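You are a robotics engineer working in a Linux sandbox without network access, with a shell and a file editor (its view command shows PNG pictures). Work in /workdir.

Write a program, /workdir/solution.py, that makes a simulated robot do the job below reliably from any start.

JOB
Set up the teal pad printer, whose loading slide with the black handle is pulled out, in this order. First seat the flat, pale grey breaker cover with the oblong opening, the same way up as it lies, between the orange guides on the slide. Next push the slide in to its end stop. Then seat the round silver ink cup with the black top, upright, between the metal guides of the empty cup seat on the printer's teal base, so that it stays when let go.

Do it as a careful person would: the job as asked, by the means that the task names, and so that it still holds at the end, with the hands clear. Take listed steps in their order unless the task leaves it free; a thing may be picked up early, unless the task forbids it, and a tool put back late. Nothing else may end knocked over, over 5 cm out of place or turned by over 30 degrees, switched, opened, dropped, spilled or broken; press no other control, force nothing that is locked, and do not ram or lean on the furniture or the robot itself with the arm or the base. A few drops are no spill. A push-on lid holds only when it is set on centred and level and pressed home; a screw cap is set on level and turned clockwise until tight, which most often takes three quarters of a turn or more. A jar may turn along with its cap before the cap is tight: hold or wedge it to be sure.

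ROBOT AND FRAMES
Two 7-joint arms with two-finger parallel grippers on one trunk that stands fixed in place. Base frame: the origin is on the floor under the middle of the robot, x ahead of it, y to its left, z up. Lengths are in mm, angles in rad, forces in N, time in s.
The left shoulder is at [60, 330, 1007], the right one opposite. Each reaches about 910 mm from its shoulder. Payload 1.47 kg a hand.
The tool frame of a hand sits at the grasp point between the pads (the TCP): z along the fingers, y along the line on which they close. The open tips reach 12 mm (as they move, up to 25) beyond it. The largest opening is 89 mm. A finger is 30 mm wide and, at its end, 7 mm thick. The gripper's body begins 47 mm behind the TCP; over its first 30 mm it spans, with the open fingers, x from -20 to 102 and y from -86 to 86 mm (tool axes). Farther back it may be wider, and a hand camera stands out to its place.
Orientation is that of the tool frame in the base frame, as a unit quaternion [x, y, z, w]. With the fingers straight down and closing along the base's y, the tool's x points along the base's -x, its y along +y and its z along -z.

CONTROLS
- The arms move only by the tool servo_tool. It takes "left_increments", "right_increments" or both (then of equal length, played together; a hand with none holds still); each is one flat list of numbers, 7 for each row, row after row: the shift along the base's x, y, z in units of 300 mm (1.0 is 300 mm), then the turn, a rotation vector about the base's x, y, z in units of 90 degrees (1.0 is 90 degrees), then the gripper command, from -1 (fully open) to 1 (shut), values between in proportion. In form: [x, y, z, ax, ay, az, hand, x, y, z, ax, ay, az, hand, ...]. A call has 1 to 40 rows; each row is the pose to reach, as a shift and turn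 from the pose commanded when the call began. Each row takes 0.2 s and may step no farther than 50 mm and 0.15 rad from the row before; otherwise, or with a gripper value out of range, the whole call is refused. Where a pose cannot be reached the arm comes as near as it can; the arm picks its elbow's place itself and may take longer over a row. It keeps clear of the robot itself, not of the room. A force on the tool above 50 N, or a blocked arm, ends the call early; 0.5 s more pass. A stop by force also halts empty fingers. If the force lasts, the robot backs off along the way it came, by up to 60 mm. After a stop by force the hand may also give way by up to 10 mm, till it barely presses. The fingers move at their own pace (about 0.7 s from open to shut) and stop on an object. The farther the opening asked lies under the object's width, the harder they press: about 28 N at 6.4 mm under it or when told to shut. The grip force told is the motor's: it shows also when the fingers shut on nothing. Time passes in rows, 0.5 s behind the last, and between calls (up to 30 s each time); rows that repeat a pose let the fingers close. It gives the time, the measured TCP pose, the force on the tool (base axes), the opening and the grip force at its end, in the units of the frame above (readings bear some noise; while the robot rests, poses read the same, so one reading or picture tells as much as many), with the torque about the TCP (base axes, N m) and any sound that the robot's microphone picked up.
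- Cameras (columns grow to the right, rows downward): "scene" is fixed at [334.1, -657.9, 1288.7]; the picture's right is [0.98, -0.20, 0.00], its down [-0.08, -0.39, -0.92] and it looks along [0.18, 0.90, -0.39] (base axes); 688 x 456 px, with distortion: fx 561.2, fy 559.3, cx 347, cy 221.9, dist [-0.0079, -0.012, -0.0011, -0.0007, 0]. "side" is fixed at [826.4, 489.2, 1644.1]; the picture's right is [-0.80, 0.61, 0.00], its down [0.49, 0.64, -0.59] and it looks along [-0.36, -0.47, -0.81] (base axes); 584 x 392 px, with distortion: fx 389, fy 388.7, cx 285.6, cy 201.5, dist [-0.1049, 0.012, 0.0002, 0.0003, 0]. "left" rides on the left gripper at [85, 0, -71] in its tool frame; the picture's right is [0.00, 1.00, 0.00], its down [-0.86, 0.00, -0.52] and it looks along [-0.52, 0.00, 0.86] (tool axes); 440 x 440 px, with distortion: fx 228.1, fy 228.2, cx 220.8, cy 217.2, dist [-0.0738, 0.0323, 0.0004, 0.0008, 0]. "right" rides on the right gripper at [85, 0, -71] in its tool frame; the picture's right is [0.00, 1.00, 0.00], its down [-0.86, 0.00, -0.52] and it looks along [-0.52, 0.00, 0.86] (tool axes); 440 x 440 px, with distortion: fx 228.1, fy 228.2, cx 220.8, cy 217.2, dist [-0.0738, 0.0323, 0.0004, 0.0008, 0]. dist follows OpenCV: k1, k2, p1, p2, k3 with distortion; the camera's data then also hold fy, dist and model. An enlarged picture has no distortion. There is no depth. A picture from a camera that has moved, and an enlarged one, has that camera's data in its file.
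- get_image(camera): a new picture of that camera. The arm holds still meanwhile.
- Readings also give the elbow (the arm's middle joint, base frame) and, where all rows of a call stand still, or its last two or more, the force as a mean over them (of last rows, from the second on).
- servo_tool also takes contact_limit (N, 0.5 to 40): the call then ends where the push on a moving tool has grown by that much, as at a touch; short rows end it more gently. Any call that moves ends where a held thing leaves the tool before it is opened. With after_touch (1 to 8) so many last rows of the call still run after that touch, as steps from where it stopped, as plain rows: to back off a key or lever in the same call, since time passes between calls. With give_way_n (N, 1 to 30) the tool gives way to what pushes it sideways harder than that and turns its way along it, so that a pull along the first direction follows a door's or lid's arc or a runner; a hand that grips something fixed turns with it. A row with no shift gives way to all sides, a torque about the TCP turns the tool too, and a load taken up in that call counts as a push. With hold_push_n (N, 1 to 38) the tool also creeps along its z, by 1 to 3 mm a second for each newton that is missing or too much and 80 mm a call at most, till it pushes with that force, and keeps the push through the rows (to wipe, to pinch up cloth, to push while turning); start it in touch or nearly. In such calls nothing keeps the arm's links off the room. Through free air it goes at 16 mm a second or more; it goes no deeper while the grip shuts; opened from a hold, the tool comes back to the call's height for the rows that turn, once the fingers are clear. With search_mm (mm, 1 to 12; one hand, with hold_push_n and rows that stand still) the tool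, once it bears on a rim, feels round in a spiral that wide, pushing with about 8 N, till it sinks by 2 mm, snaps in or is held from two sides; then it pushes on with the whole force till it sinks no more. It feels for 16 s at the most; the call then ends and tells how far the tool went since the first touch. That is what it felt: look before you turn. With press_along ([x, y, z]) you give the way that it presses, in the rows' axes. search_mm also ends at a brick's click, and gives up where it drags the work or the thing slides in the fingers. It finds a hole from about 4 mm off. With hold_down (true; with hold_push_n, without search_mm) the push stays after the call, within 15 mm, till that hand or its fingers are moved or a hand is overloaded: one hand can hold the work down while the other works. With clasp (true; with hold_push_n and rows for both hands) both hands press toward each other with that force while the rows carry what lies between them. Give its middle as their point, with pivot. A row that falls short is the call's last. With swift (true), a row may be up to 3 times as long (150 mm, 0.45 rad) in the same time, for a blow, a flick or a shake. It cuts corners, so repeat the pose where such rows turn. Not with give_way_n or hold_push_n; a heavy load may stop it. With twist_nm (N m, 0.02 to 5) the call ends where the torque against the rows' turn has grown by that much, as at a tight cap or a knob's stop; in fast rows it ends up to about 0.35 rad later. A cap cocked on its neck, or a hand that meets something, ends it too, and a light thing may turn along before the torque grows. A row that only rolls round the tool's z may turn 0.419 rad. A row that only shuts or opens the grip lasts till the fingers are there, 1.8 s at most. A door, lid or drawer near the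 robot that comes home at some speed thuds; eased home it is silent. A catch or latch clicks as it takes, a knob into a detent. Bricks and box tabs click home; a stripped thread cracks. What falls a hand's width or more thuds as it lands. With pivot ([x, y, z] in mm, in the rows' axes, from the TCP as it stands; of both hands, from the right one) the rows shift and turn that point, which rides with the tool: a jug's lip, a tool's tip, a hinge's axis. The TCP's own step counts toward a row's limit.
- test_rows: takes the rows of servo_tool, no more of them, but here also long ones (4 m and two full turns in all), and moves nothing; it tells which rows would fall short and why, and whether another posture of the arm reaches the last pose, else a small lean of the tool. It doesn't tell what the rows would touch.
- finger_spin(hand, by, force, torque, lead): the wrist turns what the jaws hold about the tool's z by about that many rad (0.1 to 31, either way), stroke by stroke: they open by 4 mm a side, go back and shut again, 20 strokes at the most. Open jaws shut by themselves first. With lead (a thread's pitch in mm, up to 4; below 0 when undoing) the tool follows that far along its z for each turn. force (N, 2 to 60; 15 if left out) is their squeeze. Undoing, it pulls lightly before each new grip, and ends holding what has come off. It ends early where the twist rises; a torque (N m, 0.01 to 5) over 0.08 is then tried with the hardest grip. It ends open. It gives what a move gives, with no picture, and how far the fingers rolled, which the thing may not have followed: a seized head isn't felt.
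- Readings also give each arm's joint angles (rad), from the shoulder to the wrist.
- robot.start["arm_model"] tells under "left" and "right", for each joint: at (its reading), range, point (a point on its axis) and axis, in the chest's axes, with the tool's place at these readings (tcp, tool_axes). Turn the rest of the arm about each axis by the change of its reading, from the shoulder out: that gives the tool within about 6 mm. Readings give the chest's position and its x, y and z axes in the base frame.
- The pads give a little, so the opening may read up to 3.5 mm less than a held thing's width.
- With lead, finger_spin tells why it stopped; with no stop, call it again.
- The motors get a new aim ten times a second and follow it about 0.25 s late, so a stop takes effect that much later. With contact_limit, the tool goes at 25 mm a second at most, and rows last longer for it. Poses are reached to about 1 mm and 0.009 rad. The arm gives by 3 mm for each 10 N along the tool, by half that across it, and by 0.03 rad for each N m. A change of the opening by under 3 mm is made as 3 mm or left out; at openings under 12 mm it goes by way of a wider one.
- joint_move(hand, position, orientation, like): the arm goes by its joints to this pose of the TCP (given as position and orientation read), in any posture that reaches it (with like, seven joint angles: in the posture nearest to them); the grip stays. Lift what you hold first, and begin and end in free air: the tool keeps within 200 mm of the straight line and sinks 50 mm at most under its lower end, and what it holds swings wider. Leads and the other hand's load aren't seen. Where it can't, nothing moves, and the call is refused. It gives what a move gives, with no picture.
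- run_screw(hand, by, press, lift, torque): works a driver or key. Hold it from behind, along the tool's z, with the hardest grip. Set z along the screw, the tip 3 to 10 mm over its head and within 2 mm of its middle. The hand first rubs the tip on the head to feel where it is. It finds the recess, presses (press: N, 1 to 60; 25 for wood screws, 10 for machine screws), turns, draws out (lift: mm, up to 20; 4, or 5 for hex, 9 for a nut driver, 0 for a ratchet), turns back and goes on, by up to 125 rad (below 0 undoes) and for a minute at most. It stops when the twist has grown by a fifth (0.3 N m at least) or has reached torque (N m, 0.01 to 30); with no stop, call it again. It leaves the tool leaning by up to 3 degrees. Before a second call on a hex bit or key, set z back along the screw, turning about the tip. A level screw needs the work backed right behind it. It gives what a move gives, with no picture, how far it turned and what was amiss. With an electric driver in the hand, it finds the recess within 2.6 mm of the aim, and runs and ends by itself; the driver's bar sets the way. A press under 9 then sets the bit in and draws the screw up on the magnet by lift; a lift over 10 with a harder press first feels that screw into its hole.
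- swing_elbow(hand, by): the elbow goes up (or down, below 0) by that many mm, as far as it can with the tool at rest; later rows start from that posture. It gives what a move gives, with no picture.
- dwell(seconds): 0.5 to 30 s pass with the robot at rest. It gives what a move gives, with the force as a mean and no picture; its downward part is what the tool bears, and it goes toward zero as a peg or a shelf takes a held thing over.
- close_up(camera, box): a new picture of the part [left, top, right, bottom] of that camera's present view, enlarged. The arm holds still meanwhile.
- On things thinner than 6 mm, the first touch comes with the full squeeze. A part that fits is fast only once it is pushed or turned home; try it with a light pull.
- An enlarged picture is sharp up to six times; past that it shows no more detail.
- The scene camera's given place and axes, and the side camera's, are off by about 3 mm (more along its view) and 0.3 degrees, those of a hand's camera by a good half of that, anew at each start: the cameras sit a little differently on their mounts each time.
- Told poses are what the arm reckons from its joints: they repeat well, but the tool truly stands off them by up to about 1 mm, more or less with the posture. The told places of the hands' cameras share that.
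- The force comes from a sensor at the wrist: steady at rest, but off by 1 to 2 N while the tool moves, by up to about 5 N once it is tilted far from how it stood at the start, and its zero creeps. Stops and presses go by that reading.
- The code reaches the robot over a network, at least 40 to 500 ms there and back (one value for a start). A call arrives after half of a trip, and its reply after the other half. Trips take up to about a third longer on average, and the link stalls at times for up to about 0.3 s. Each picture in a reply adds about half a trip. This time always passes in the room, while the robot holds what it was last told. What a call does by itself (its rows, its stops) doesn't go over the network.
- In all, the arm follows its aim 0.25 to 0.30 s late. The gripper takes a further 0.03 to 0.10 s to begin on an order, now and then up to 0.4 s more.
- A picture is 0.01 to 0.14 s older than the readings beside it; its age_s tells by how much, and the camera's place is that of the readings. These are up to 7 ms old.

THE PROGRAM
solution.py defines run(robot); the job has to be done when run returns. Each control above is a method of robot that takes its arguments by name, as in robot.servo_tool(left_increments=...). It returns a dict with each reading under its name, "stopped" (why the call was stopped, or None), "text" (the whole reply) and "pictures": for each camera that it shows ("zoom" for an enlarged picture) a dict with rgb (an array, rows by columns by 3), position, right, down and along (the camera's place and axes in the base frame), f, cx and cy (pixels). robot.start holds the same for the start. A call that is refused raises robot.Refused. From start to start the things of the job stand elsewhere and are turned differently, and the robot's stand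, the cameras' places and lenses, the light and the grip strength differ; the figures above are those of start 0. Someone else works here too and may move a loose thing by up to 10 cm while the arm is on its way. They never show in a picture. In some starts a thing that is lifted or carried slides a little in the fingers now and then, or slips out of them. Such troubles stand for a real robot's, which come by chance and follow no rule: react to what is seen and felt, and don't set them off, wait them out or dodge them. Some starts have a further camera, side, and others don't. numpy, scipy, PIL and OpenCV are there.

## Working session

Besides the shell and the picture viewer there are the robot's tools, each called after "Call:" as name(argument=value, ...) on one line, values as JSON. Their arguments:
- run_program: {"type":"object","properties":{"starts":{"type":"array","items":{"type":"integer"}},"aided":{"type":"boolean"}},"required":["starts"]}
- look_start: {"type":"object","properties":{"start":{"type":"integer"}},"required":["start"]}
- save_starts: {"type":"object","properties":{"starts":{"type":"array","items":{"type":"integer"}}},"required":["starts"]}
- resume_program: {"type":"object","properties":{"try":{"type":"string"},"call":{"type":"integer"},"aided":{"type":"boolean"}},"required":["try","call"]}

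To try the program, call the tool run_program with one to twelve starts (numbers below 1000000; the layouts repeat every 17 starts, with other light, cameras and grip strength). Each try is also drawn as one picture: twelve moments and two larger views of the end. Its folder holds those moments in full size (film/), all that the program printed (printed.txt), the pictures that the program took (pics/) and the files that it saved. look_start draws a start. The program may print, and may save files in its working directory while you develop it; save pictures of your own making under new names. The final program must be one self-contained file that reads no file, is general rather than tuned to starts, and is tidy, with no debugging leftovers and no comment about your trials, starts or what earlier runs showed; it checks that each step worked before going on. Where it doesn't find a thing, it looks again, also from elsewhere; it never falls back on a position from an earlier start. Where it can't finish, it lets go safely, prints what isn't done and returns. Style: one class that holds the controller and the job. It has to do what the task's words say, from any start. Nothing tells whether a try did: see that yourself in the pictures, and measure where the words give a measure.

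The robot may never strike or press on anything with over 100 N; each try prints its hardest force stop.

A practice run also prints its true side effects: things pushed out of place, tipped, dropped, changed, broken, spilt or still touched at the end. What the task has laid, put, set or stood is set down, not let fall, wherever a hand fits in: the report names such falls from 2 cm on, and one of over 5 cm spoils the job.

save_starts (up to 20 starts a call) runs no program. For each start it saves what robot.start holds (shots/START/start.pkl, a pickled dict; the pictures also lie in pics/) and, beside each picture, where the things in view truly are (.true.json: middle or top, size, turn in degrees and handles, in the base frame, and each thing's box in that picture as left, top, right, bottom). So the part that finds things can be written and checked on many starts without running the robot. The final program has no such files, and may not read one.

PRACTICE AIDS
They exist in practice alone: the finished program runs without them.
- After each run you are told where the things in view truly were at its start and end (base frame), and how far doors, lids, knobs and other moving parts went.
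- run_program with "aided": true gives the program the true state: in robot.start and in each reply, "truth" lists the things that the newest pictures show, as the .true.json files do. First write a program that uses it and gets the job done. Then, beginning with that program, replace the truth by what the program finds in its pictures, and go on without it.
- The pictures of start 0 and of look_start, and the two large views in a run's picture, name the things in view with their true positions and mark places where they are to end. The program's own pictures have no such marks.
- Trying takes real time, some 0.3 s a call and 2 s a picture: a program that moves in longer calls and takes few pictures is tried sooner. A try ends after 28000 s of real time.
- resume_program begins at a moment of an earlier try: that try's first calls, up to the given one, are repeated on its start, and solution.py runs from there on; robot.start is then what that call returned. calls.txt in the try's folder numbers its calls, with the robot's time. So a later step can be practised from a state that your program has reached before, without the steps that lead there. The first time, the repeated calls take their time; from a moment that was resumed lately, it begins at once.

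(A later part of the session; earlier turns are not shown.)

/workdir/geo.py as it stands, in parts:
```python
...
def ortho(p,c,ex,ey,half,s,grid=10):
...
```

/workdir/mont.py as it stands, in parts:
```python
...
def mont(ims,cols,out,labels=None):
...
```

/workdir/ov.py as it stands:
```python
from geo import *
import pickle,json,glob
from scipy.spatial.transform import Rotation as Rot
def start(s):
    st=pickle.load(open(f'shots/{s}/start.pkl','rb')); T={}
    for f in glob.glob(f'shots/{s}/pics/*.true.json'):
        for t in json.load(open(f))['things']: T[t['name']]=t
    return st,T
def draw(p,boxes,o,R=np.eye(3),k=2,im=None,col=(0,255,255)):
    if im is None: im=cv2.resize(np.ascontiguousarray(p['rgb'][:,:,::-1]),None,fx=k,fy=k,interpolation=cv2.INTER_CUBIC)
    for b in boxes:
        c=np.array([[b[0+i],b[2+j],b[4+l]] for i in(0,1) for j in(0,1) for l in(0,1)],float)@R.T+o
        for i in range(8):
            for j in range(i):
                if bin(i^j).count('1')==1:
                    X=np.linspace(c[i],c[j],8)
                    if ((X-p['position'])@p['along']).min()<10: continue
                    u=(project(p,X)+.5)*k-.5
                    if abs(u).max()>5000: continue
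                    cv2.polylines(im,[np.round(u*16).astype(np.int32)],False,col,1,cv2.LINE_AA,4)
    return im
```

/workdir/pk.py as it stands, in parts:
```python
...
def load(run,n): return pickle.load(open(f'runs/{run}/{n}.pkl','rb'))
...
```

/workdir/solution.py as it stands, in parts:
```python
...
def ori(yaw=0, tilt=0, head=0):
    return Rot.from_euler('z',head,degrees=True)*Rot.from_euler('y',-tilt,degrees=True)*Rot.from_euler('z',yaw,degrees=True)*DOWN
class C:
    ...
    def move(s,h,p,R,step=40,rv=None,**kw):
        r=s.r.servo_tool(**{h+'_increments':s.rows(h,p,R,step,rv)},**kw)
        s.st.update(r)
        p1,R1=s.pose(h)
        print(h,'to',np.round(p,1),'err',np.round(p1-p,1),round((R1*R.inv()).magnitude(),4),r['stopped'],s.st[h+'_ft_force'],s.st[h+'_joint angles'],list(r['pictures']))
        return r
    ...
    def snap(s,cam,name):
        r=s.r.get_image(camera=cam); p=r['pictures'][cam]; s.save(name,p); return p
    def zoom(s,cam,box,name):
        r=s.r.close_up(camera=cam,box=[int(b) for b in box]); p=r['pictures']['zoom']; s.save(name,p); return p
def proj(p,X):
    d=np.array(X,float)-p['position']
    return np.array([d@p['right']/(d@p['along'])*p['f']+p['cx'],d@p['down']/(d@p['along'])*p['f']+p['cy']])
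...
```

View /workdir/v/a.png

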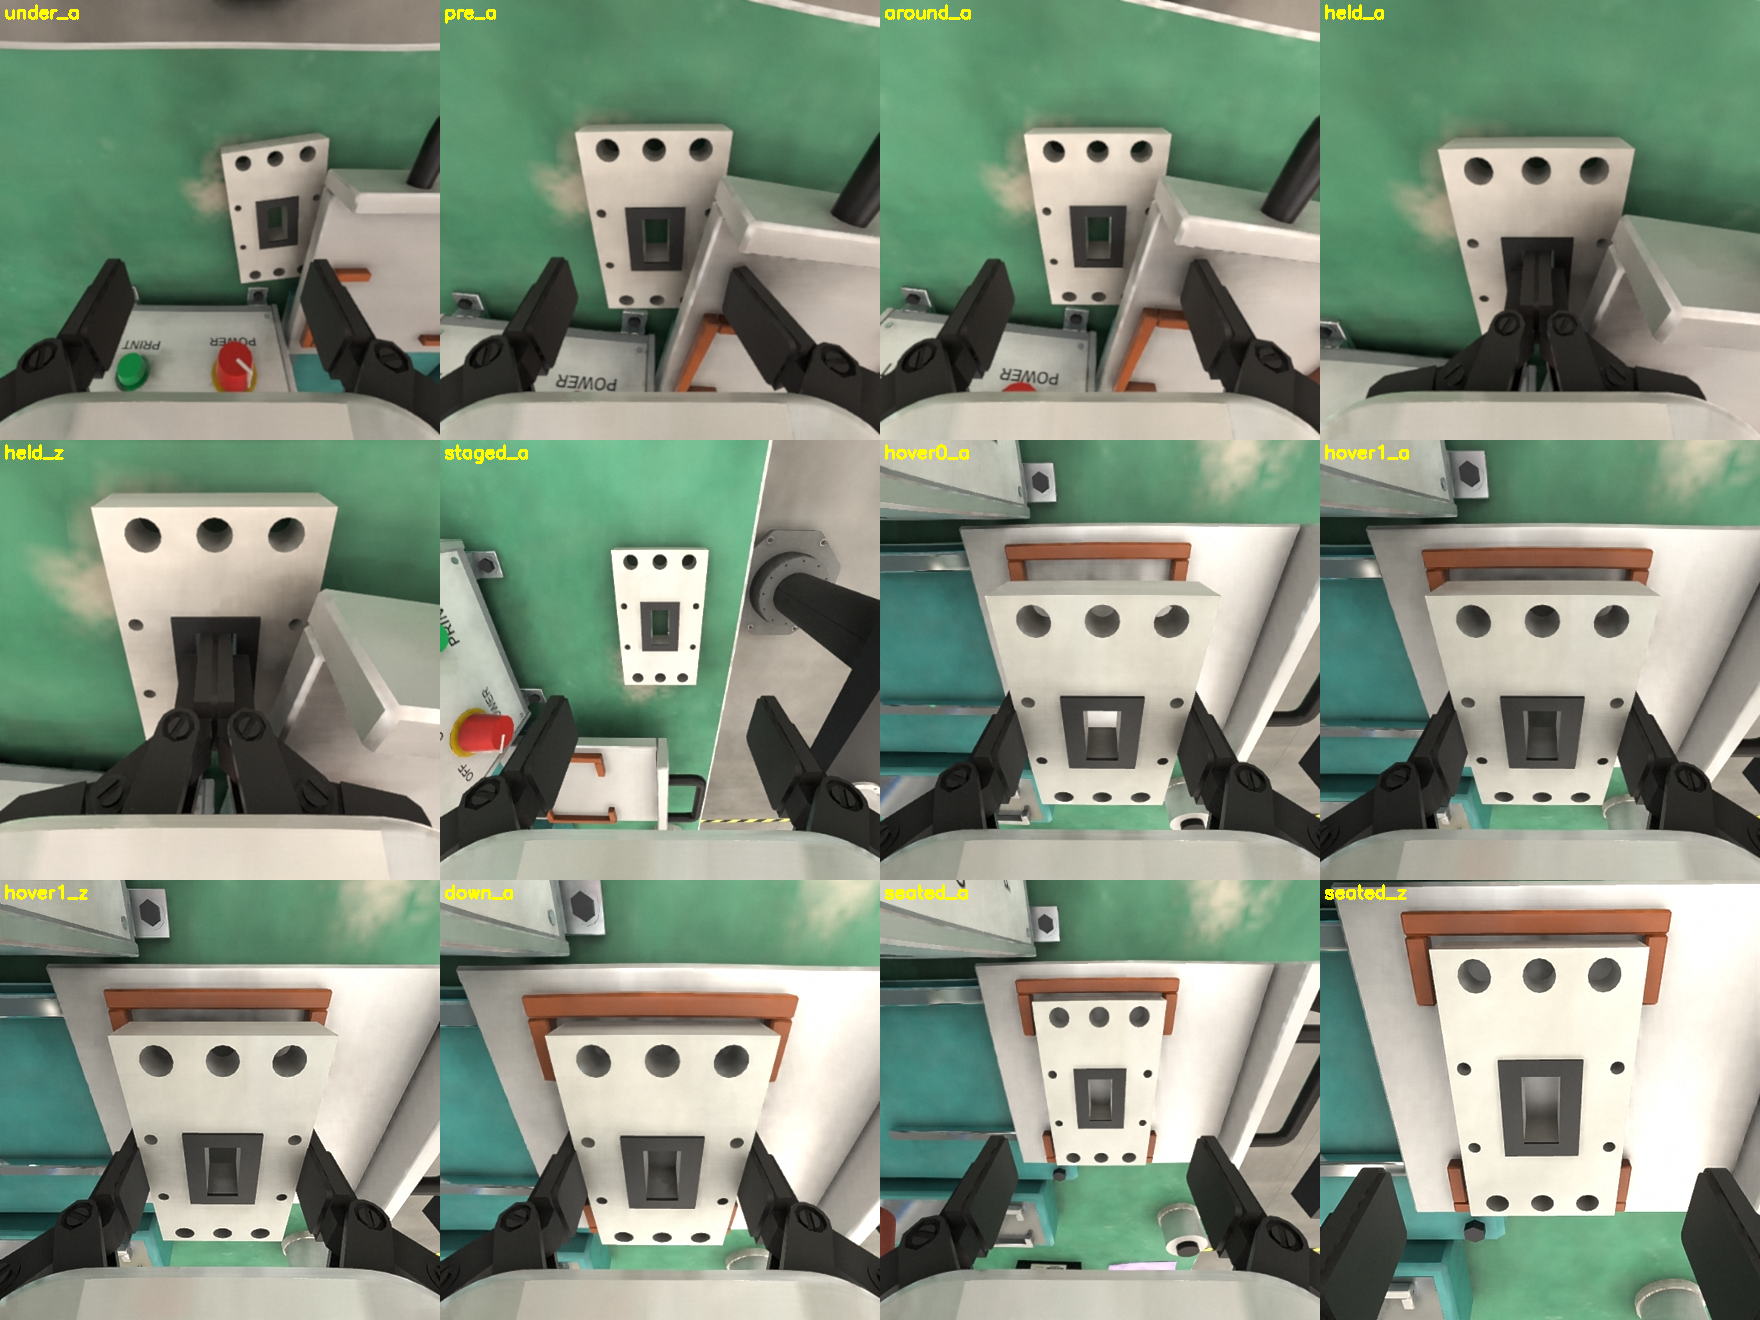

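```bash
cd /workdir; cp base.txt solution.py; cat >> solution.py <<'E'
def look(c,h,name,X,half):
    p=c.snap(h,name+'_a')
    u=proj(p,X); d=(np.array(X)-p['position'])@p['along']; r=half/d*p['f']
    c.zoom(h,[max(0,u[0]-r),max(0,u[1]-r),min(p['rgb'].shape[1],u[0]+r),min(p['rgb'].shape[0],u[1]+r)],name+'_z')
def grip(c,h,w):
    c.grip[h]=1-2*w/89
    r=c.r.servo_tool(**{h+'_increments':([0.]*6+[c.grip[h]])*2}); c.st.update(r)
    print('grip',w,r[h+'_grip_width'],r[h+'_grasp_force'],r[h+'_ft_force'],r['clock'])
def cover(c,h):
    t=[t for t in c.r.get_image(camera=h)['truth'] if 'cover' in t['name']]
    print(t); return t[0]
def run(robot):
    c=C(robot)
    h='right'
    c.move(h,[450,-330,1150],ori(-90))
    c.move(h,[450,-330,1150],ori(-179))
    c.move(h,[450,-330,1150],ori(-270))
    c.move(h,[450,-330,1150],ori(-179))
    c.move(h,[450,-330,1150],ori(-90))
    c.move(h,[450,-330,1150],ori(0))
    for w in (89,60,40,0):
        grip(c,h,w)
        c.move(h,[430,-330,1130],ori(-90))
        look(c,'scene',f'prof{w}',[430,-330,1160],130)
    grip(c,h,89)
    c.move(h,[520,-200,960],ori(-20))
    t=cover(c,h); x,y=t['centre'][:2]; a=t['yaw']-90
    a=(a+90)%180-90
    c.move(h,[x,y,920],ori(a)); t=cover(c,h); x,y=t['centre'][:2]
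    c.move(h,[x,y,870],ori(a))
    c.move(h,[x,y,841],ori(a),step=5,contact_limit=3)
    grip(c,h,0)
    c.move(h,[x,y,856],ori(a))
    c.move(h,[530,-250,900],ori(-90))
    c.move(h,[500,-300,1100],ori(-179))
    c.move(h,[500,-300,1100],ori(-270))
    c.move(h,[500,-350,1150],ori(180,85,-90))
    look(c,'scene','underside',[500,-350,1150],90)
E
```

```text
(no output)
```

Call:
run_program(starts=[10], aided=true)

```text
start 10: the program ran to its end; ended at 65 s after 37 calls; force stops 0; side effects: blank cover a is still touched; picture: runs/006_start10/film.png
truly, at the start (base frame, mm): blank breaker cover middle [541.0, -213.0, 830.0], turned 125.0 degrees; pad printer fixture top [640.0, 94.0, 876.0], turned -90.0 degrees; pad printer loading slide middle [605.0, 94.0, 872.0], slid to 130.0 (shut 0.0, open 130.0); ink cup middle [555.0, 360.0, 848.0], turned -49.0 degrees; ink cup seat top [780.0, 300.0, 870.0], turned -90.0 degrees; pad printer power switch middle [675.0, -46.0, 905.0], turned to 0.0 degrees (shut 0.0, open 90.0); pad printer print button middle [681.0, -134.0, 905.0], slid to -0.0 (shut 0.0, open 2.0); pad printer printing pad middle [770.0, 130.0, 1000.0], slid to -0.0 (shut 0.0, open 70.0); thirty-two amp unmarked breaker handle middle [741.0, 418.0, 893.0], turned to -18.0 degrees (shut -18.0, open 18.0)
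truly, at the end (base frame, mm): blank breaker cover middle [500.0, -360.0, 1149.0], turned -180.0 degrees; pad printer fixture top [640.0, 94.0, 876.0], turned -90.0 degrees; pad printer loading slide middle [605.0, 94.0, 872.0], slid to 130.0 (shut 0.0, open 130.0); ink cup middle [555.0, 360.0, 848.0], turned -49.0 degrees; ink cup seat top [780.0, 300.0, 870.0], turned -90.0 degrees; pad printer print button middle [681.0, -134.0, 905.0], slid to -0.0 (shut 0.0, open 2.0); pad printer printing pad middle [770.0, 130.0, 1000.0], slid to -0.0 (shut 0.0, open 70.0); pad printer power switch middle [675.0, -46.0, 905.0], turned to 0.0 degrees (shut 0.0, open 90.0); thirty-two amp unmarked breaker handle middle [741.0, 418.0, 893.0], turned to -18.0 degrees (shut -18.0, open 18.0)
truly, parts that move: pad printer loading slide slides from 0 (shut) to 130 (open) mm: 130 at the start, 130 to 130 on the way, 130 at the end; pad printer power switch turns from 0 (shut) to 90 (open) degrees: 0 at the start, 0 to 0 on the way, 0 at the end; pad printer print button slides from 0 (shut) to 2 (open) mm: -0 at the start, -0 to -0 on the way, -0 at the end; pad printer printing pad slides from 0 (shut) to 70 (open) mm: -0 at the start, -0 to -0 on the way, -0 at the end; thirty-two amp unmarked breaker handle turns from -18 (shut) to 18 (open) degrees: -18 at the start, -18 to -18 on the way, -18 at the end
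 [-0.5 -0.3  0.5] 0.0082 None [-0.6, -0.1, 0.0] [0.208, -0.269, -0.171, 1.789, -0.042, 1.614, -1.525] []
right to [ 450 -330 1150] err [ 0.4  0.6 -0.3] 0.0063 None [0.0, -0.2, 0.8] [0.401, -0.278, -0.323, 1.785, -0.089, 1.62, -3.061] []
grip 89 88.8 0.0 [-0.1, -0.5, 0.5] 21.6
right to [ 430 -330 1130] err [-0.2 -0.2 -0.4] 0.0053 None [0.0, -0.6, 0.0] [0.176, -0.346, -0.136, 1.916, -0.049, 1.571, -1.52] []
grip 60 60.1 0.0 [0.1, -0.6, 0.2] 26.9
right to [ 430 -330 1130] err [-0.2 -0.3 -0.1] 0.0053 None [0.0, -0.5, 0.4] [0.176, -0.346, -0.136, 1.915, -0.049, 1.571, -1.52] []
grip 40 40.0 0.1 [-0.1, -0.7, 0.1] 30.1
right to [ 430 -330 1130] err [ 0.   0.7 -0.4] 0.0084 None [-0.3, -0.6, 0.2] [0.176, -0.351, -0.134, 1.923, -0.052, 1.56, -1.517] []
grip 0 0.0 20.3 [-0.2, -0.2, 0.1] 33.1
right to [ 430 -330 1130] err [-0.1 -0.6  0.7] 0.0053 None [-0.2, -0.6, 0.3] [0.176, -0.344, -0.136, 1.913, -0.049, 1.573, -1.522] []
grip 89 88.3 0.0 [0.0, -0.6, 0.0] 36.5
right to [ 520 -200  960] err [0.4 0.5 0. ] 0.009 None [0.0, -0.8, -0.1] [0.374, 0.044, -0.098, 2.009, 0.005, 1.098, -2.52] []
[{'name': 'blank breaker cover', 'centre': [541.0, -213.0, 830.0], 'size': [75.0, 130.0, 20.0], 'yaw': 125.0, 'tilt': 0, 'foot_top_z': [820.0, 840.0]}]
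right to [ 541. -213.  920.] err [-0.4 -0.2  0.1] 0.004 None [0.0, -0.7, 0.0] [-1.026, 0.864, 1.595, 1.96, -0.899, 1.337, -2.892] []
[{'name': 'blank breaker cover', 'centre': [541.0, -213.0, 830.0], 'size': [75.0, 130.0, 20.0], 'yaw': 125.0, 'tilt': 0, 'foot_top_z': [820.0, 840.0]}]
right to [ 541. -213.  870.] err [-0.3  0.4 -0.2] 0.002 None [-0.2, -0.5, 0.1] [-0.991, 0.902, 1.492, 2.016, -0.974, 1.241, -2.857] []
right to [ 541. -213.  841.] err [ 0.4 -0.4  0.1] 0.0057 None [-0.1, -0.5, 0.0] [-0.963, 0.929, 1.426, 2.03, -1.014, 1.194, -2.845] []
grip 0 74.8 25.0 [0.0, -0.7, 0.6] 49.4
right to [ 541. -213.  856.] err [ 0.2 -0.4  0.1] 0.004 None [-0.2, -0.5, -0.6] [-0.981, 0.909, 1.459, 2.026, -0.993, 1.211, -2.852] []
right to [ 530 -250  900] err [ 0.2 -0.2  0.1] 0.0028 None [-0.1, -0.6, -0.9] [-1.117, 0.449, 1.396, 2.1, -0.524, 1.023, -1.018] []
right to [ 500 -300 1100] err [-0.4  0.6 -0.1] 0.0083 None [-0.2, -0.4, -0.4] [-1.874, 0.279, 2.108, 1.791, -0.234, 1.496, 0.251] []
right to [ 500 -300 1100] err [ 0.3  0.  -0.9] 0.0092 None [-0.1, -0.4, -0.6] [-2.101, 0.19, 2.269, 1.785, -0.145, 1.487, 1.768] []
right to [ 500 -350 1150] err [0.  0.5 0.4] 0.0014 None [3.0, -0.2, 1.1] [-1.969, -0.178, 2.445, 1.883, -1.168, 1.913, 2.084] []
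```

Call:
save_starts(starts=[17,18,19,20,21,22,23,24,25,26,27,28,29,30,31,32,33])

```text
shots/17: start.pkl, pics/000_scene.true.json, pics/000_right.true.json, pics/000_left.true.json, pics/000_side.true.json
shots/18: start.pkl, pics/000_scene.true.json, pics/000_right.true.json, pics/000_left.true.json, pics/000_side.true.json
shots/19: start.pkl, pics/000_scene.true.json, pics/000_right.true.json, pics/000_left.true.json, pics/000_side.true.json
shots/20: start.pkl, pics/000_scene.true.json, pics/000_right.true.json, pics/000_left.true.json, pics/000_side.true.json
shots/21: start.pkl, pics/000_scene.true.json, pics/000_right.true.json, pics/000_left.true.json, pics/000_side.true.json
shots/22: start.pkl, pics/000_scene.true.json, pics/000_right.true.json, pics/000_left.true.json, pics/000_side.true.json
shots/23: start.pkl, pics/000_scene.true.json, pics/000_right.true.json, pics/000_left.true.json, pics/000_side.true.json
shots/24: start.pkl, pics/000_scene.true.json, pics/000_right.true.json, pics/000_left.true.json, pics/000_side.true.json
shots/25: start.pkl, pics/000_scene.true.json, pics/000_right.true.json, pics/000_left.true.json, pics/000_side.true.json
shots/26: start.pkl, pics/000_scene.true.json, pics/000_right.true.json, pics/000_left.true.json, pics/000_side.true.json
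shots/27: start.pkl, pics/000_scene.true.json, pics/000_right.true.json, pics/000_left.true.json, pics/000_side.true.json
shots/28: start.pkl, pics/000_scene.true.json, pics/000_right.true.json, pics/000_left.true.json, pics/000_side.true.json
shots/29: start.pkl, pics/000_scene.true.json, pics/000_right.true.json, pics/000_left.true.json, pics/000_side.true.json
shots/30: start.pkl, pics/000_scene.true.json, pics/000_right.true.json, pics/000_left.true.json, pics/000_side.true.json
shots/31: start.pkl, pics/000_scene.true.json, pics/000_right.true.json, pics/000_left.true.json, pics/000_side.true.json
shots/32: start.pkl, pics/000_scene.true.json, pics/000_right.true.json, pics/000_left.true.json, pics/000_side.true.json
shots/33: start.pkl, pics/000_scene.true.json, pics/000_right.true.json, pics/000_left.true.json, pics/000_side.true.json
```

```bash
cd /workdir; cat > t.py <<'E'
from ov import *
R='006_start10'
ims=[]
for w in (89,60,40,0):
    p,st=load(R,f'prof{w}_z')
    M=Rot.from_quat(st['right_orientation']).as_matrix(); o=np.array(st['right_position'])
    ims.append(ortho(p,o-40*M[:,2],-M[:,1],M[:,2],(100,80),3.4))
p,st=load(R,'underside_z'); ims.append(p['rgb'][:,:,::-1])
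mont(ims,3,'v/a.png')
E
python3 t.py
```

```text
(no output)
```

View /workdir/v/a.png

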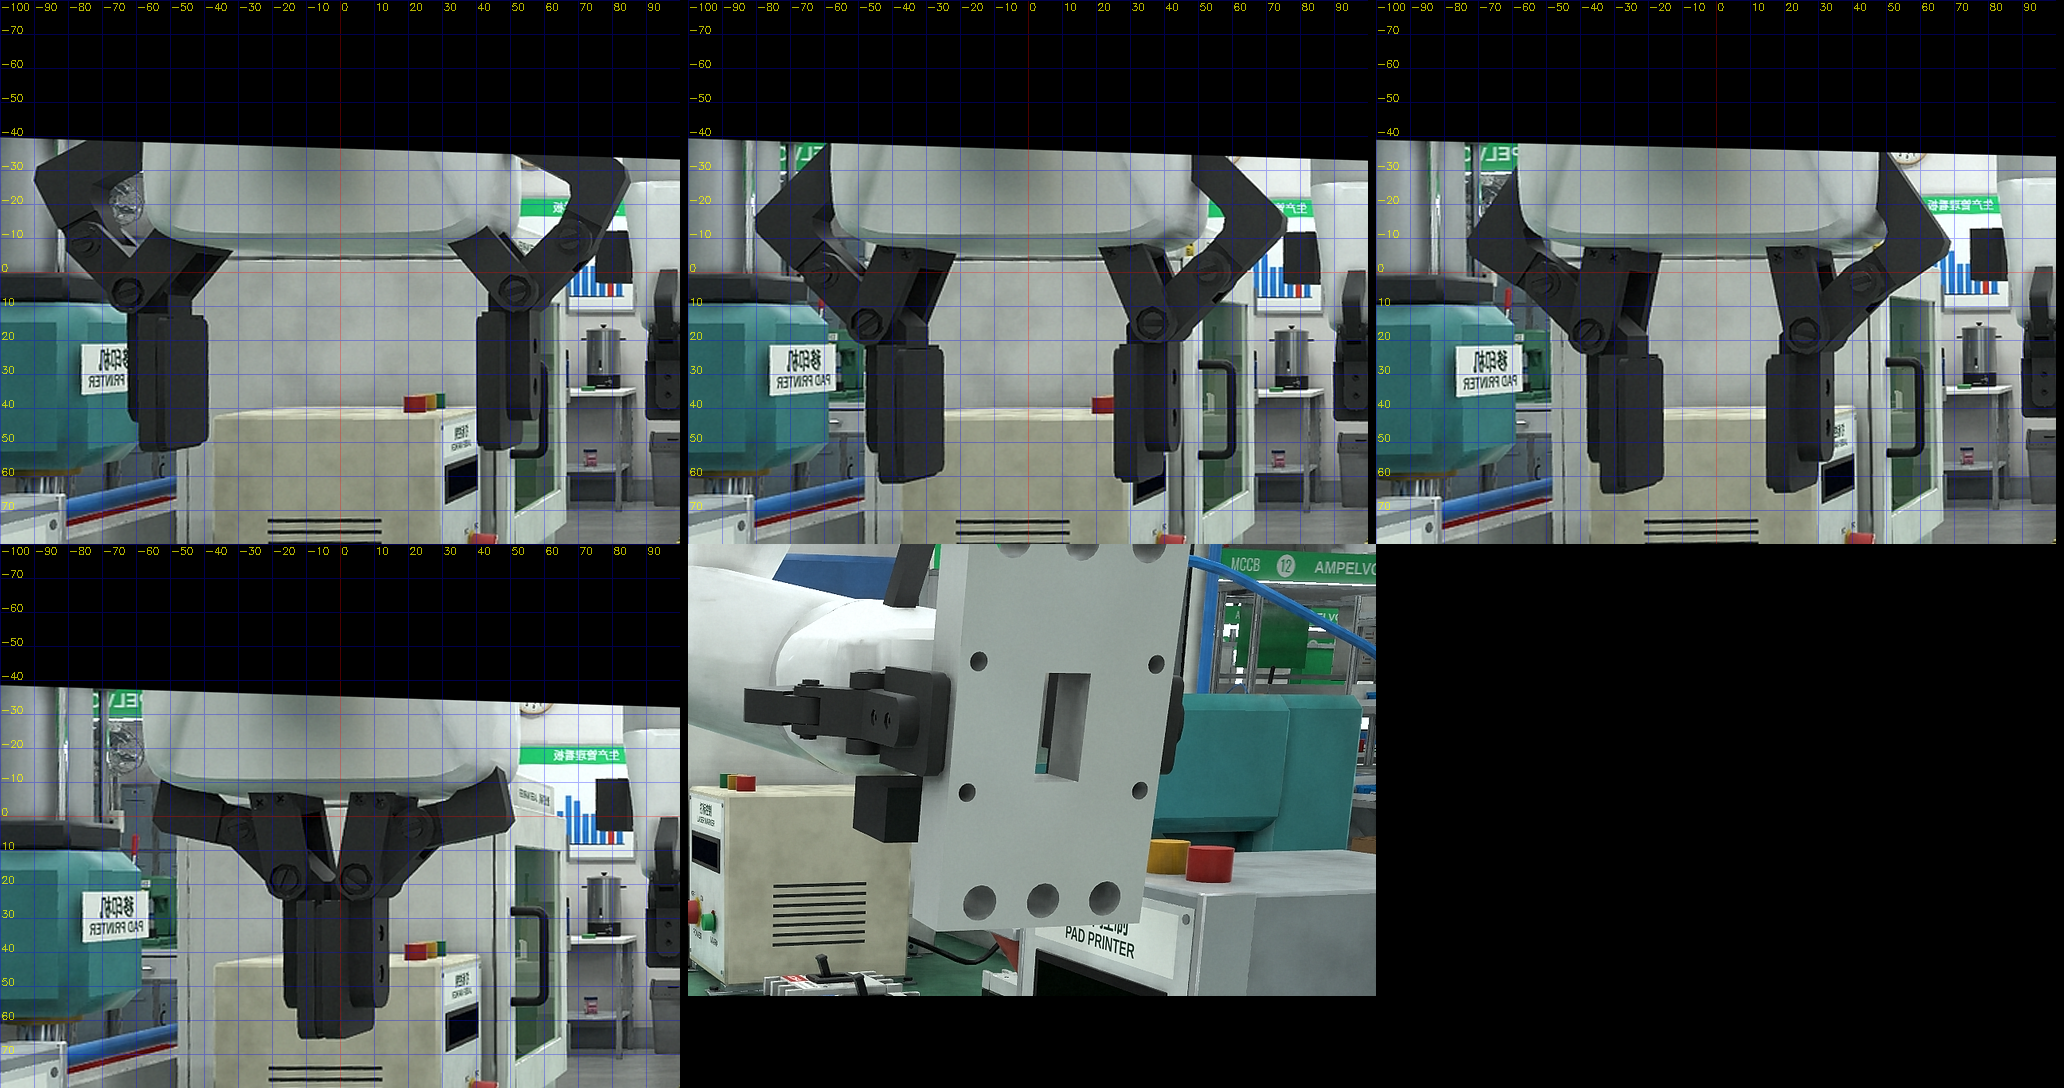

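```bash
cd /workdir; ls; cat base.txt; cat geo.py; cat ov.py; cat pk.py; cat mont.py; cat summ.py
```

```text
base.txt
geo.py
mont.py
ov.py
pics
pk.py
runs
shots
solution.py
start0
summ.py
t.py
v
import numpy as np, cv2, pickle
from scipy.spatial.transform import Rotation as Rot
DOWN = Rot.from_quat([0,1,0,0])
def ori(yaw=0, tilt=0, head=0):
    return Rot.from_euler('z',head,degrees=True)*Rot.from_euler('y',-tilt,degrees=True)*Rot.from_euler('z',yaw,degrees=True)*DOWN
class C:
    def __init__(s, robot):
        s.r=robot; s.st=dict(robot.start); s.grip={'left':-1,'right':-1}; s.n=0
    def pose(s,h):
        return np.array(s.st[h+'_position'],float), Rot.from_quat(s.st[h+'_orientation'])
    def rows(s,h,p,R,step=40,rv=None):
        p0,R0=s.pose(h)
        d=np.array(p,float)-p0
        if rv is None: rv=(R*R0.inv()).as_rotvec()
        n=int(max(1,np.ceil(np.linalg.norm(d)/step),np.ceil(np.linalg.norm(rv)/0.13)))
        rows=[]
        for k in list(range(1,n+1))+[n]:
            rows+=list(d*k/n/300)+list(rv*k/n/(np.pi/2))+[s.grip[h]]
        return [float(x) for x in rows]
    def move(s,h,p,R,step=40,rv=None,**kw):
        r=s.r.servo_tool(**{h+'_increments':s.rows(h,p,R,step,rv)},**kw)
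        s.st.update(r)
        p1,R1=s.pose(h)
        print(h,'to',np.round(p,1),'err',np.round(p1-p,1),round((R1*R.inv()).magnitude(),4),r['stopped'],s.st[h+'_ft_force'],s.st[h+'_joint angles'],list(r['pictures']))
        return r
    def save(s,name,pic):
        pickle.dump((pic,{k:v for k,v in s.st.items() if k not in('pictures','arm_model')}),open(name+'.pkl','wb'))
    def snap(s,cam,name):
        r=s.r.get_image(camera=cam); p=r['pictures'][cam]; s.save(name,p); return p
    def zoom(s,cam,box,name):
        r=s.r.close_up(camera=cam,box=[int(b) for b in box]); p=r['pictures']['zoom']; s.save(name,p); return p
def proj(p,X):
    d=np.array(X,float)-p['position']
    return np.array([d@p['right']/(d@p['along'])*p['f']+p['cx'],d@p['down']/(d@p['along'])*p['f']+p['cy']])
def truth(robot):
    return {t['name']:t for t in robot.start['truth']}
import numpy as np, cv2
from pk import load
from mont import mont
def project(p,X):
    d=np.asarray(X,float)-p['position']
    z=d@p['along']; x=d@p['right']/z; y=d@p['down']/z
    if 'dist' in p:
        k1,k2,p1,p2,k3=p['dist']; r2=x*x+y*y; g=1+k1*r2+k2*r2**2+k3*r2**3
        x,y=x*g+2*p1*x*y+p2*(r2+2*x*x), y*g+p1*(r2+2*y*y)+2*p2*x*y
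    return np.stack([p['f']*x+p['cx'],p.get('fy',p['f'])*y+p['cy']],-1)
def ray(p,u):
    x=(u[0]-p['cx'])/p['f']; y=(u[1]-p['cy'])/p.get('fy',p['f'])
    if 'dist' in p:
        x,y=cv2.undistortPoints(np.array([[[x,y]]],float),np.eye(3),np.array(p['dist']))[0,0]
    d=x*p['right']+y*p['down']+p['along']; return d/np.linalg.norm(d)
def tri(obs):
    A=np.zeros((3,3));b=np.zeros(3)
    for p,u in obs:
        d=ray(p,u); M=np.eye(3)-np.outer(d,d); A+=M; b+=M@p['position']
    X=np.linalg.solve(A,b)
    return X.round(1),[np.round(project(p,X)-u,1) for p,u in obs]
def ortho(p,c,ex,ey,half,s,grid=10):
    a=np.arange(-half[0],half[0],1/s); b=np.arange(-half[1],half[1],1/s)
    A,B=np.meshgrid(a,b)
    X=np.array(c)+A[...,None]*np.array(ex)+B[...,None]*np.array(ey)
    U=project(p,X).astype(np.float32)
    im=cv2.remap(np.ascontiguousarray(p['rgb'][:,:,::-1]),U[...,0],U[...,1],cv2.INTER_CUBIC)
    if grid:
        o=im.copy()
        for g in np.arange(-(half[0]//grid)*grid,half[0],grid):
            x=int(round((g+half[0])*s)); cv2.line(o,(x,0),(x,im.shape[0]),(255,0,0) if g else (0,0,255),1); cv2.putText(im,str(int(g)),(x+1,10),0,0.33,(0,255,255),1)
        for g in np.arange(-(half[1]//grid)*grid,half[1],grid):
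            y=int(round((g+half[1])*s)); cv2.line(o,(0,y),(im.shape[1],y),(255,0,0) if g else (0,0,255),1); cv2.putText(im,str(int(g)),(1,y-1),0,0.33,(0,255,255),1)
        im=cv2.addWeighted(im,0.7,o,0.3,0)
    return im
from geo import *
import pickle,json,glob
from scipy.spatial.transform import Rotation as Rot
def start(s):
    st=pickle.load(open(f'shots/{s}/start.pkl','rb')); T={}
    for f in glob.glob(f'shots/{s}/pics/*.true.json'):
        for t in json.load(open(f))['things']: T[t['name']]=t
    return st,T
def draw(p,boxes,o,R=np.eye(3),k=2,im=None,col=(0,255,255)):
    if im is None: im=cv2.resize(np.ascontiguousarray(p['rgb'][:,:,::-1]),None,fx=k,fy=k,interpolation=cv2.INTER_CUBIC)
    for b in boxes:
        c=np.array([[b[0+i],b[2+j],b[4+l]] for i in(0,1) for j in(0,1) for l in(0,1)],float)@R.T+o
        for i in range(8):
            for j in range(i):
                if bin(i^j).count('1')==1:
                    X=np.linspace(c[i],c[j],8)
                    if ((X-p['position'])@p['along']).min()<10: continue
                    u=(project(p,X)+.5)*k-.5
                    if abs(u).max()>5000: continue
                    cv2.polylines(im,[np.round(u*16).astype(np.int32)],False,col,1,cv2.LINE_AA,4)
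    return im
import pickle,cv2,numpy as np,sys
from mont import mont
def load(run,n): return pickle.load(open(f'runs/{run}/{n}.pkl','rb'))
if __name__=='__main__':
    run=sys.argv[1]
    mont([load(run,n)[0]['rgb'][:,:,::-1] for n in sys.argv[4:]],int(sys.argv[3]),sys.argv[2],sys.argv[4:])
import cv2,sys,numpy as np
def mont(ims,cols,out,labels=None):
    h=max(i.shape[0] for i in ims);w=max(i.shape[1] for i in ims)
    rows=(len(ims)+cols-1)//cols
    M=np.zeros((rows*h,cols*w,3),np.uint8)
    for k,i in enumerate(ims):
        y,x=k//cols*h,k%cols*w
        M[y:y+i.shape[0],x:x+i.shape[1]]=i
        if labels: cv2.putText(M,str(labels[k]),(x+4,y+18),0,0.6,(0,255,255),2)
    cv2.imwrite(out,M)
if __name__=='__main__':
    out,cols=sys.argv[1],int(sys.argv[2])
    fs=sys.argv[3:]
    mont([cv2.imread(f) for f in fs],cols,out,[f[-28:] for f in fs])
import json,glob,pickle,sys
import numpy as np
for s in map(int,sys.argv[1:]):
    T={}
    for f in glob.glob(f'shots/{s}/pics/*.true.json'):
        for t in json.load(open(f))['things']: T[t['name']]=t
    st=pickle.load(open(f'shots/{s}/start.pkl','rb'))
    print('---',s,list(st['pictures']),'L',st['left_position'],'R',st['right_position'],'chest',st['chest position'],'scene',st['pictures']['scene']['position'])
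    for n,t in T.items():
        if 'button' in n or 'switch' in n: print('  ',n,t['centre']); continue
        print('  ',n,{k:v for k,v in t.items() if k not in('name','box','moves')})
```

```bash
cd /workdir; cat solution.py; cat shots/0/pics/000_left.true.json; ls runs runs/*
```

```text
import numpy as np, cv2, pickle
from scipy.spatial.transform import Rotation as Rot
DOWN = Rot.from_quat([0,1,0,0])
def ori(yaw=0, tilt=0, head=0):
    return Rot.from_euler('z',head,degrees=True)*Rot.from_euler('y',-tilt,degrees=True)*Rot.from_euler('z',yaw,degrees=True)*DOWN
class C:
    def __init__(s, robot):
        s.r=robot; s.st=dict(robot.start); s.grip={'left':-1,'right':-1}; s.n=0
    def pose(s,h):
        return np.array(s.st[h+'_position'],float), Rot.from_quat(s.st[h+'_orientation'])
    def rows(s,h,p,R,step=40,rv=None):
        p0,R0=s.pose(h)
        d=np.array(p,float)-p0
        if rv is None: rv=(R*R0.inv()).as_rotvec()
        n=int(max(1,np.ceil(np.linalg.norm(d)/step),np.ceil(np.linalg.norm(rv)/0.13)))
        rows=[]
        for k in list(range(1,n+1))+[n]:
            rows+=list(d*k/n/300)+list(rv*k/n/(np.pi/2))+[s.grip[h]]
        return [float(x) for x in rows]
    def move(s,h,p,R,step=40,rv=None,**kw):
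        r=s.r.servo_tool(**{h+'_increments':s.rows(h,p,R,step,rv)},**kw)
        s.st.update(r)
        p1,R1=s.pose(h)
        print(h,'to',np.round(p,1),'err',np.round(p1-p,1),round((R1*R.inv()).magnitude(),4),r['stopped'],s.st[h+'_ft_force'],s.st[h+'_joint angles'],list(r['pictures']))
        return r
    def save(s,name,pic):
        pickle.dump((pic,{k:v for k,v in s.st.items() if k not in('pictures','arm_model')}),open(name+'.pkl','wb'))
    def snap(s,cam,name):
        r=s.r.get_image(camera=cam); p=r['pictures'][cam]; s.save(name,p); return p
    def zoom(s,cam,box,name):
        r=s.r.close_up(camera=cam,box=[int(b) for b in box]); p=r['pictures']['zoom']; s.save(name,p); return p
def proj(p,X):
    d=np.array(X,float)-p['position']
    return np.array([d@p['right']/(d@p['along'])*p['f']+p['cx'],d@p['down']/(d@p['along'])*p['f']+p['cy']])
def truth(robot):
    return {t['name']:t for t in robot.start['truth']}
def look(c,h,name,X,half):
    p=c.snap(h,name+'_a')
    u=proj(p,X); d=(np.array(X)-p['position'])@p['along']; r=half/d*p['f']
    c.zoom(h,[max(0,u[0]-r),max(0,u[1]-r),min(p['rgb'].shape[1],u[0]+r),min(p['rgb'].shape[0],u[1]+r)],name+'_z')
def grip(c,h,w):
    c.grip[h]=1-2*w/89
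    r=c.r.servo_tool(**{h+'_increments':([0.]*6+[c.grip[h]])*2}); c.st.update(r)
    print('grip',w,r[h+'_grip_width'],r[h+'_grasp_force'],r[h+'_ft_force'],r['clock'])
def cover(c,h):
    t=[t for t in c.r.get_image(camera=h)['truth'] if 'cover' in t['name']]
    print(t); return t[0]
def run(robot):
    c=C(robot)
    h='right'
    c.move(h,[450,-330,1150],ori(-90))
    c.move(h,[450,-330,1150],ori(-179))
    c.move(h,[450,-330,1150],ori(-270))
    c.move(h,[450,-330,1150],ori(-179))
    c.move(h,[450,-330,1150],ori(-90))
    c.move(h,[450,-330,1150],ori(0))
    for w in (89,60,40,0):
        grip(c,h,w)
        c.move(h,[430,-330,1130],ori(-90))
        look(c,'scene',f'prof{w}',[430,-330,1160],130)
    grip(c,h,89)
    c.move(h,[520,-200,960],ori(-20))
    t=cover(c,h); x,y=t['centre'][:2]; a=t['yaw']-90
    a=(a+90)%180-90
    c.move(h,[x,y,920],ori(a)); t=cover(c,h); x,y=t['centre'][:2]
    c.move(h,[x,y,870],ori(a))
    c.move(h,[x,y,841],ori(a),step=5,contact_limit=3)
    grip(c,h,0)
    c.move(h,[x,y,856],ori(a))
    c.move(h,[530,-250,900],ori(-90))
    c.move(h,[500,-300,1100],ori(-179))
    c.move(h,[500,-300,1100],ori(-270))
    c.move(h,[500,-350,1150],ori(180,85,-90))
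    look(c,'scene','underside',[500,-350,1150],90)
{"time_s": 0.0, "things": [{"name": "blank breaker cover", "centre": [588.0, -148.0, 830.0], "size": [75.0, 130.0, 20.0], "yaw": 98.0, "tilt": 0, "foot_top_z": [820.0, 840.0], "box": [35, 231, 99, 287]}, {"name": "pad printer fixture", "top": [640.0, 44.0, 876.0], "size": [136.0, 81.0], "yaw": -90.0}, {"name": "pad printer loading slide", "centre": [605.0, 44.0, 872.0], "handles": [[482.0, 44.0, 888.0]], "moves": "slides", "axis": [-1.0, 0.0, 0.0], "now": 130.0, "shut_open": [0.0, 130.0], "box": [96, 233, 202, 319]}, {"name": "ink cup", "centre": [519.0, 311.0, 848.0], "size": [66.0, 66.0, 56.0], "yaw": 168.0, "tilt": 0, "foot_top_z": [820.0, 876.0], "box": [276, 217, 318, 260]}, {"name": "ink cup seat", "top": [780.0, 250.0, 870.0], "size": [72.0, 72.0], "yaw": -90.0}, {"name": "pad printer power switch", "centre": [675.0, -96.0, 905.0], "handles": [[672.0, -96.0, 905.0]], "moves": "turns", "axis": [1.0, 0.0, 0.0], "pivot": [690.0, -96.0, 905.0], "now": 0.0, "shut_open": [0.0, 90.0]}, {"name": "pad printer print button", "centre": [681.0, -184.0, 905.0], "handles": [[675.0, -184.0, 905.0]], "moves": "slides", "axis": [1.0, 0.0, 0.0], "now": -0.0, "shut_open": [0.0, 2.0], "box": [42, 313, 57, 326]}, {"name": "pad printer printing pad", "centre": [770.0, 80.0, 1000.0], "moves": "slides", "axis": [0.0, 0.0, -1.0], "now": -0.0, "shut_open": [0.0, 70.0], "box": [148, 369, 194, 389]}]}runs:
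002_start0
003_start0
004_start0
005_start0
006_start10

runs/002_start0:
calls.txt
cover_a.pkl
cover_full.pkl
cover_z.pkl
cup_a.pkl
cup_z.pkl
film
film.png
fix_a.pkl
fix_b.pkl
fix_bz.pkl
fix_c.pkl
fix_cz.pkl
fix_z.pkl
handle_z.pkl
pics
printed.txt
sc.pkl
sd.pkl
seat_a.pkl
seat_b.pkl
seat_bz.pkl
seat_z.pkl
solution.py

runs/003_start0:
calls.txt
cover0_a.pkl
cover0_z.pkl
cover1_a.pkl
cover1_z.pkl
cup180_a.pkl
cup180_z.pkl
film
film.png
fix180_a.pkl
fix180_z.pkl
fix1_a.pkl
fix1_z.pkl
fix270_a.pkl
fix270_z.pkl
fix90_a.pkl
fix90_z.pkl
fixscene_a.pkl
fixscene_z.pkl
hand180_a.pkl
hand180_z.pkl
hand270_a.pkl
hand270_z.pkl
hand90_a.pkl
hand90_z.pkl
handle0_a.pkl
handle0_z.pkl
handle180_a.pkl
handle180_z.pkl
handle1_a.pkl
handle1_z.pkl
handseat_a.pkl
handseat_z.pkl
pics
printed.txt
sc.pkl
sd.pkl
seat180_a.pkl
seat180_z.pkl
seat180b_a.pkl
seat180b_z.pkl
solution.py

runs/004_start0:
around_a.pkl
around_z.pkl
calls.txt
cupheld_a.pkl
cupheld_z.pkl
cuphover0_a.pkl
cuphover0_z.pkl
cuphover1_a.pkl
cuphover1_z.pkl
cuppre_a.pkl
cuppre_z.pkl
cupseated_a.pkl
cupseated_z.pkl
down_a.pkl
down_z.pkl
film
film.png
held_a.pkl
held_z.pkl
hover0_a.pkl
hover0_z.pkl
hover1_a.pkl
hover1_z.pkl
pics
pre_a.pkl
pre_z.pkl
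printed.txt
pushed_a.pkl
pushed_z.pkl
seated_a.pkl
seated_z.pkl
solution.py
staged_a.pkl
staged_z.pkl

runs/005_start0:
around_a.pkl
around_z.pkl
calls.txt
down_a.pkl
down_z.pkl
film
film.png
held_a.pkl
held_z.pkl
hover0_a.pkl
hover0_z.pkl
hover1_a.pkl
hover1_z.pkl
pics
pre_a.pkl
pre_z.pkl
printed.txt
seated_a.pkl
seated_z.pkl
solution.py
staged_a.pkl
staged_z.pkl
under_a.pkl
under_z.pkl

runs/006_start10:
calls.txt
film
film.png
pics
printed.txt
prof0_a.pkl
prof0_z.pkl
prof40_a.pkl
prof40_z.pkl
prof60_a.pkl
prof60_z.pkl
prof89_a.pkl
prof89_z.pkl
solution.py
underside_a.pkl
underside_z.pkl
```

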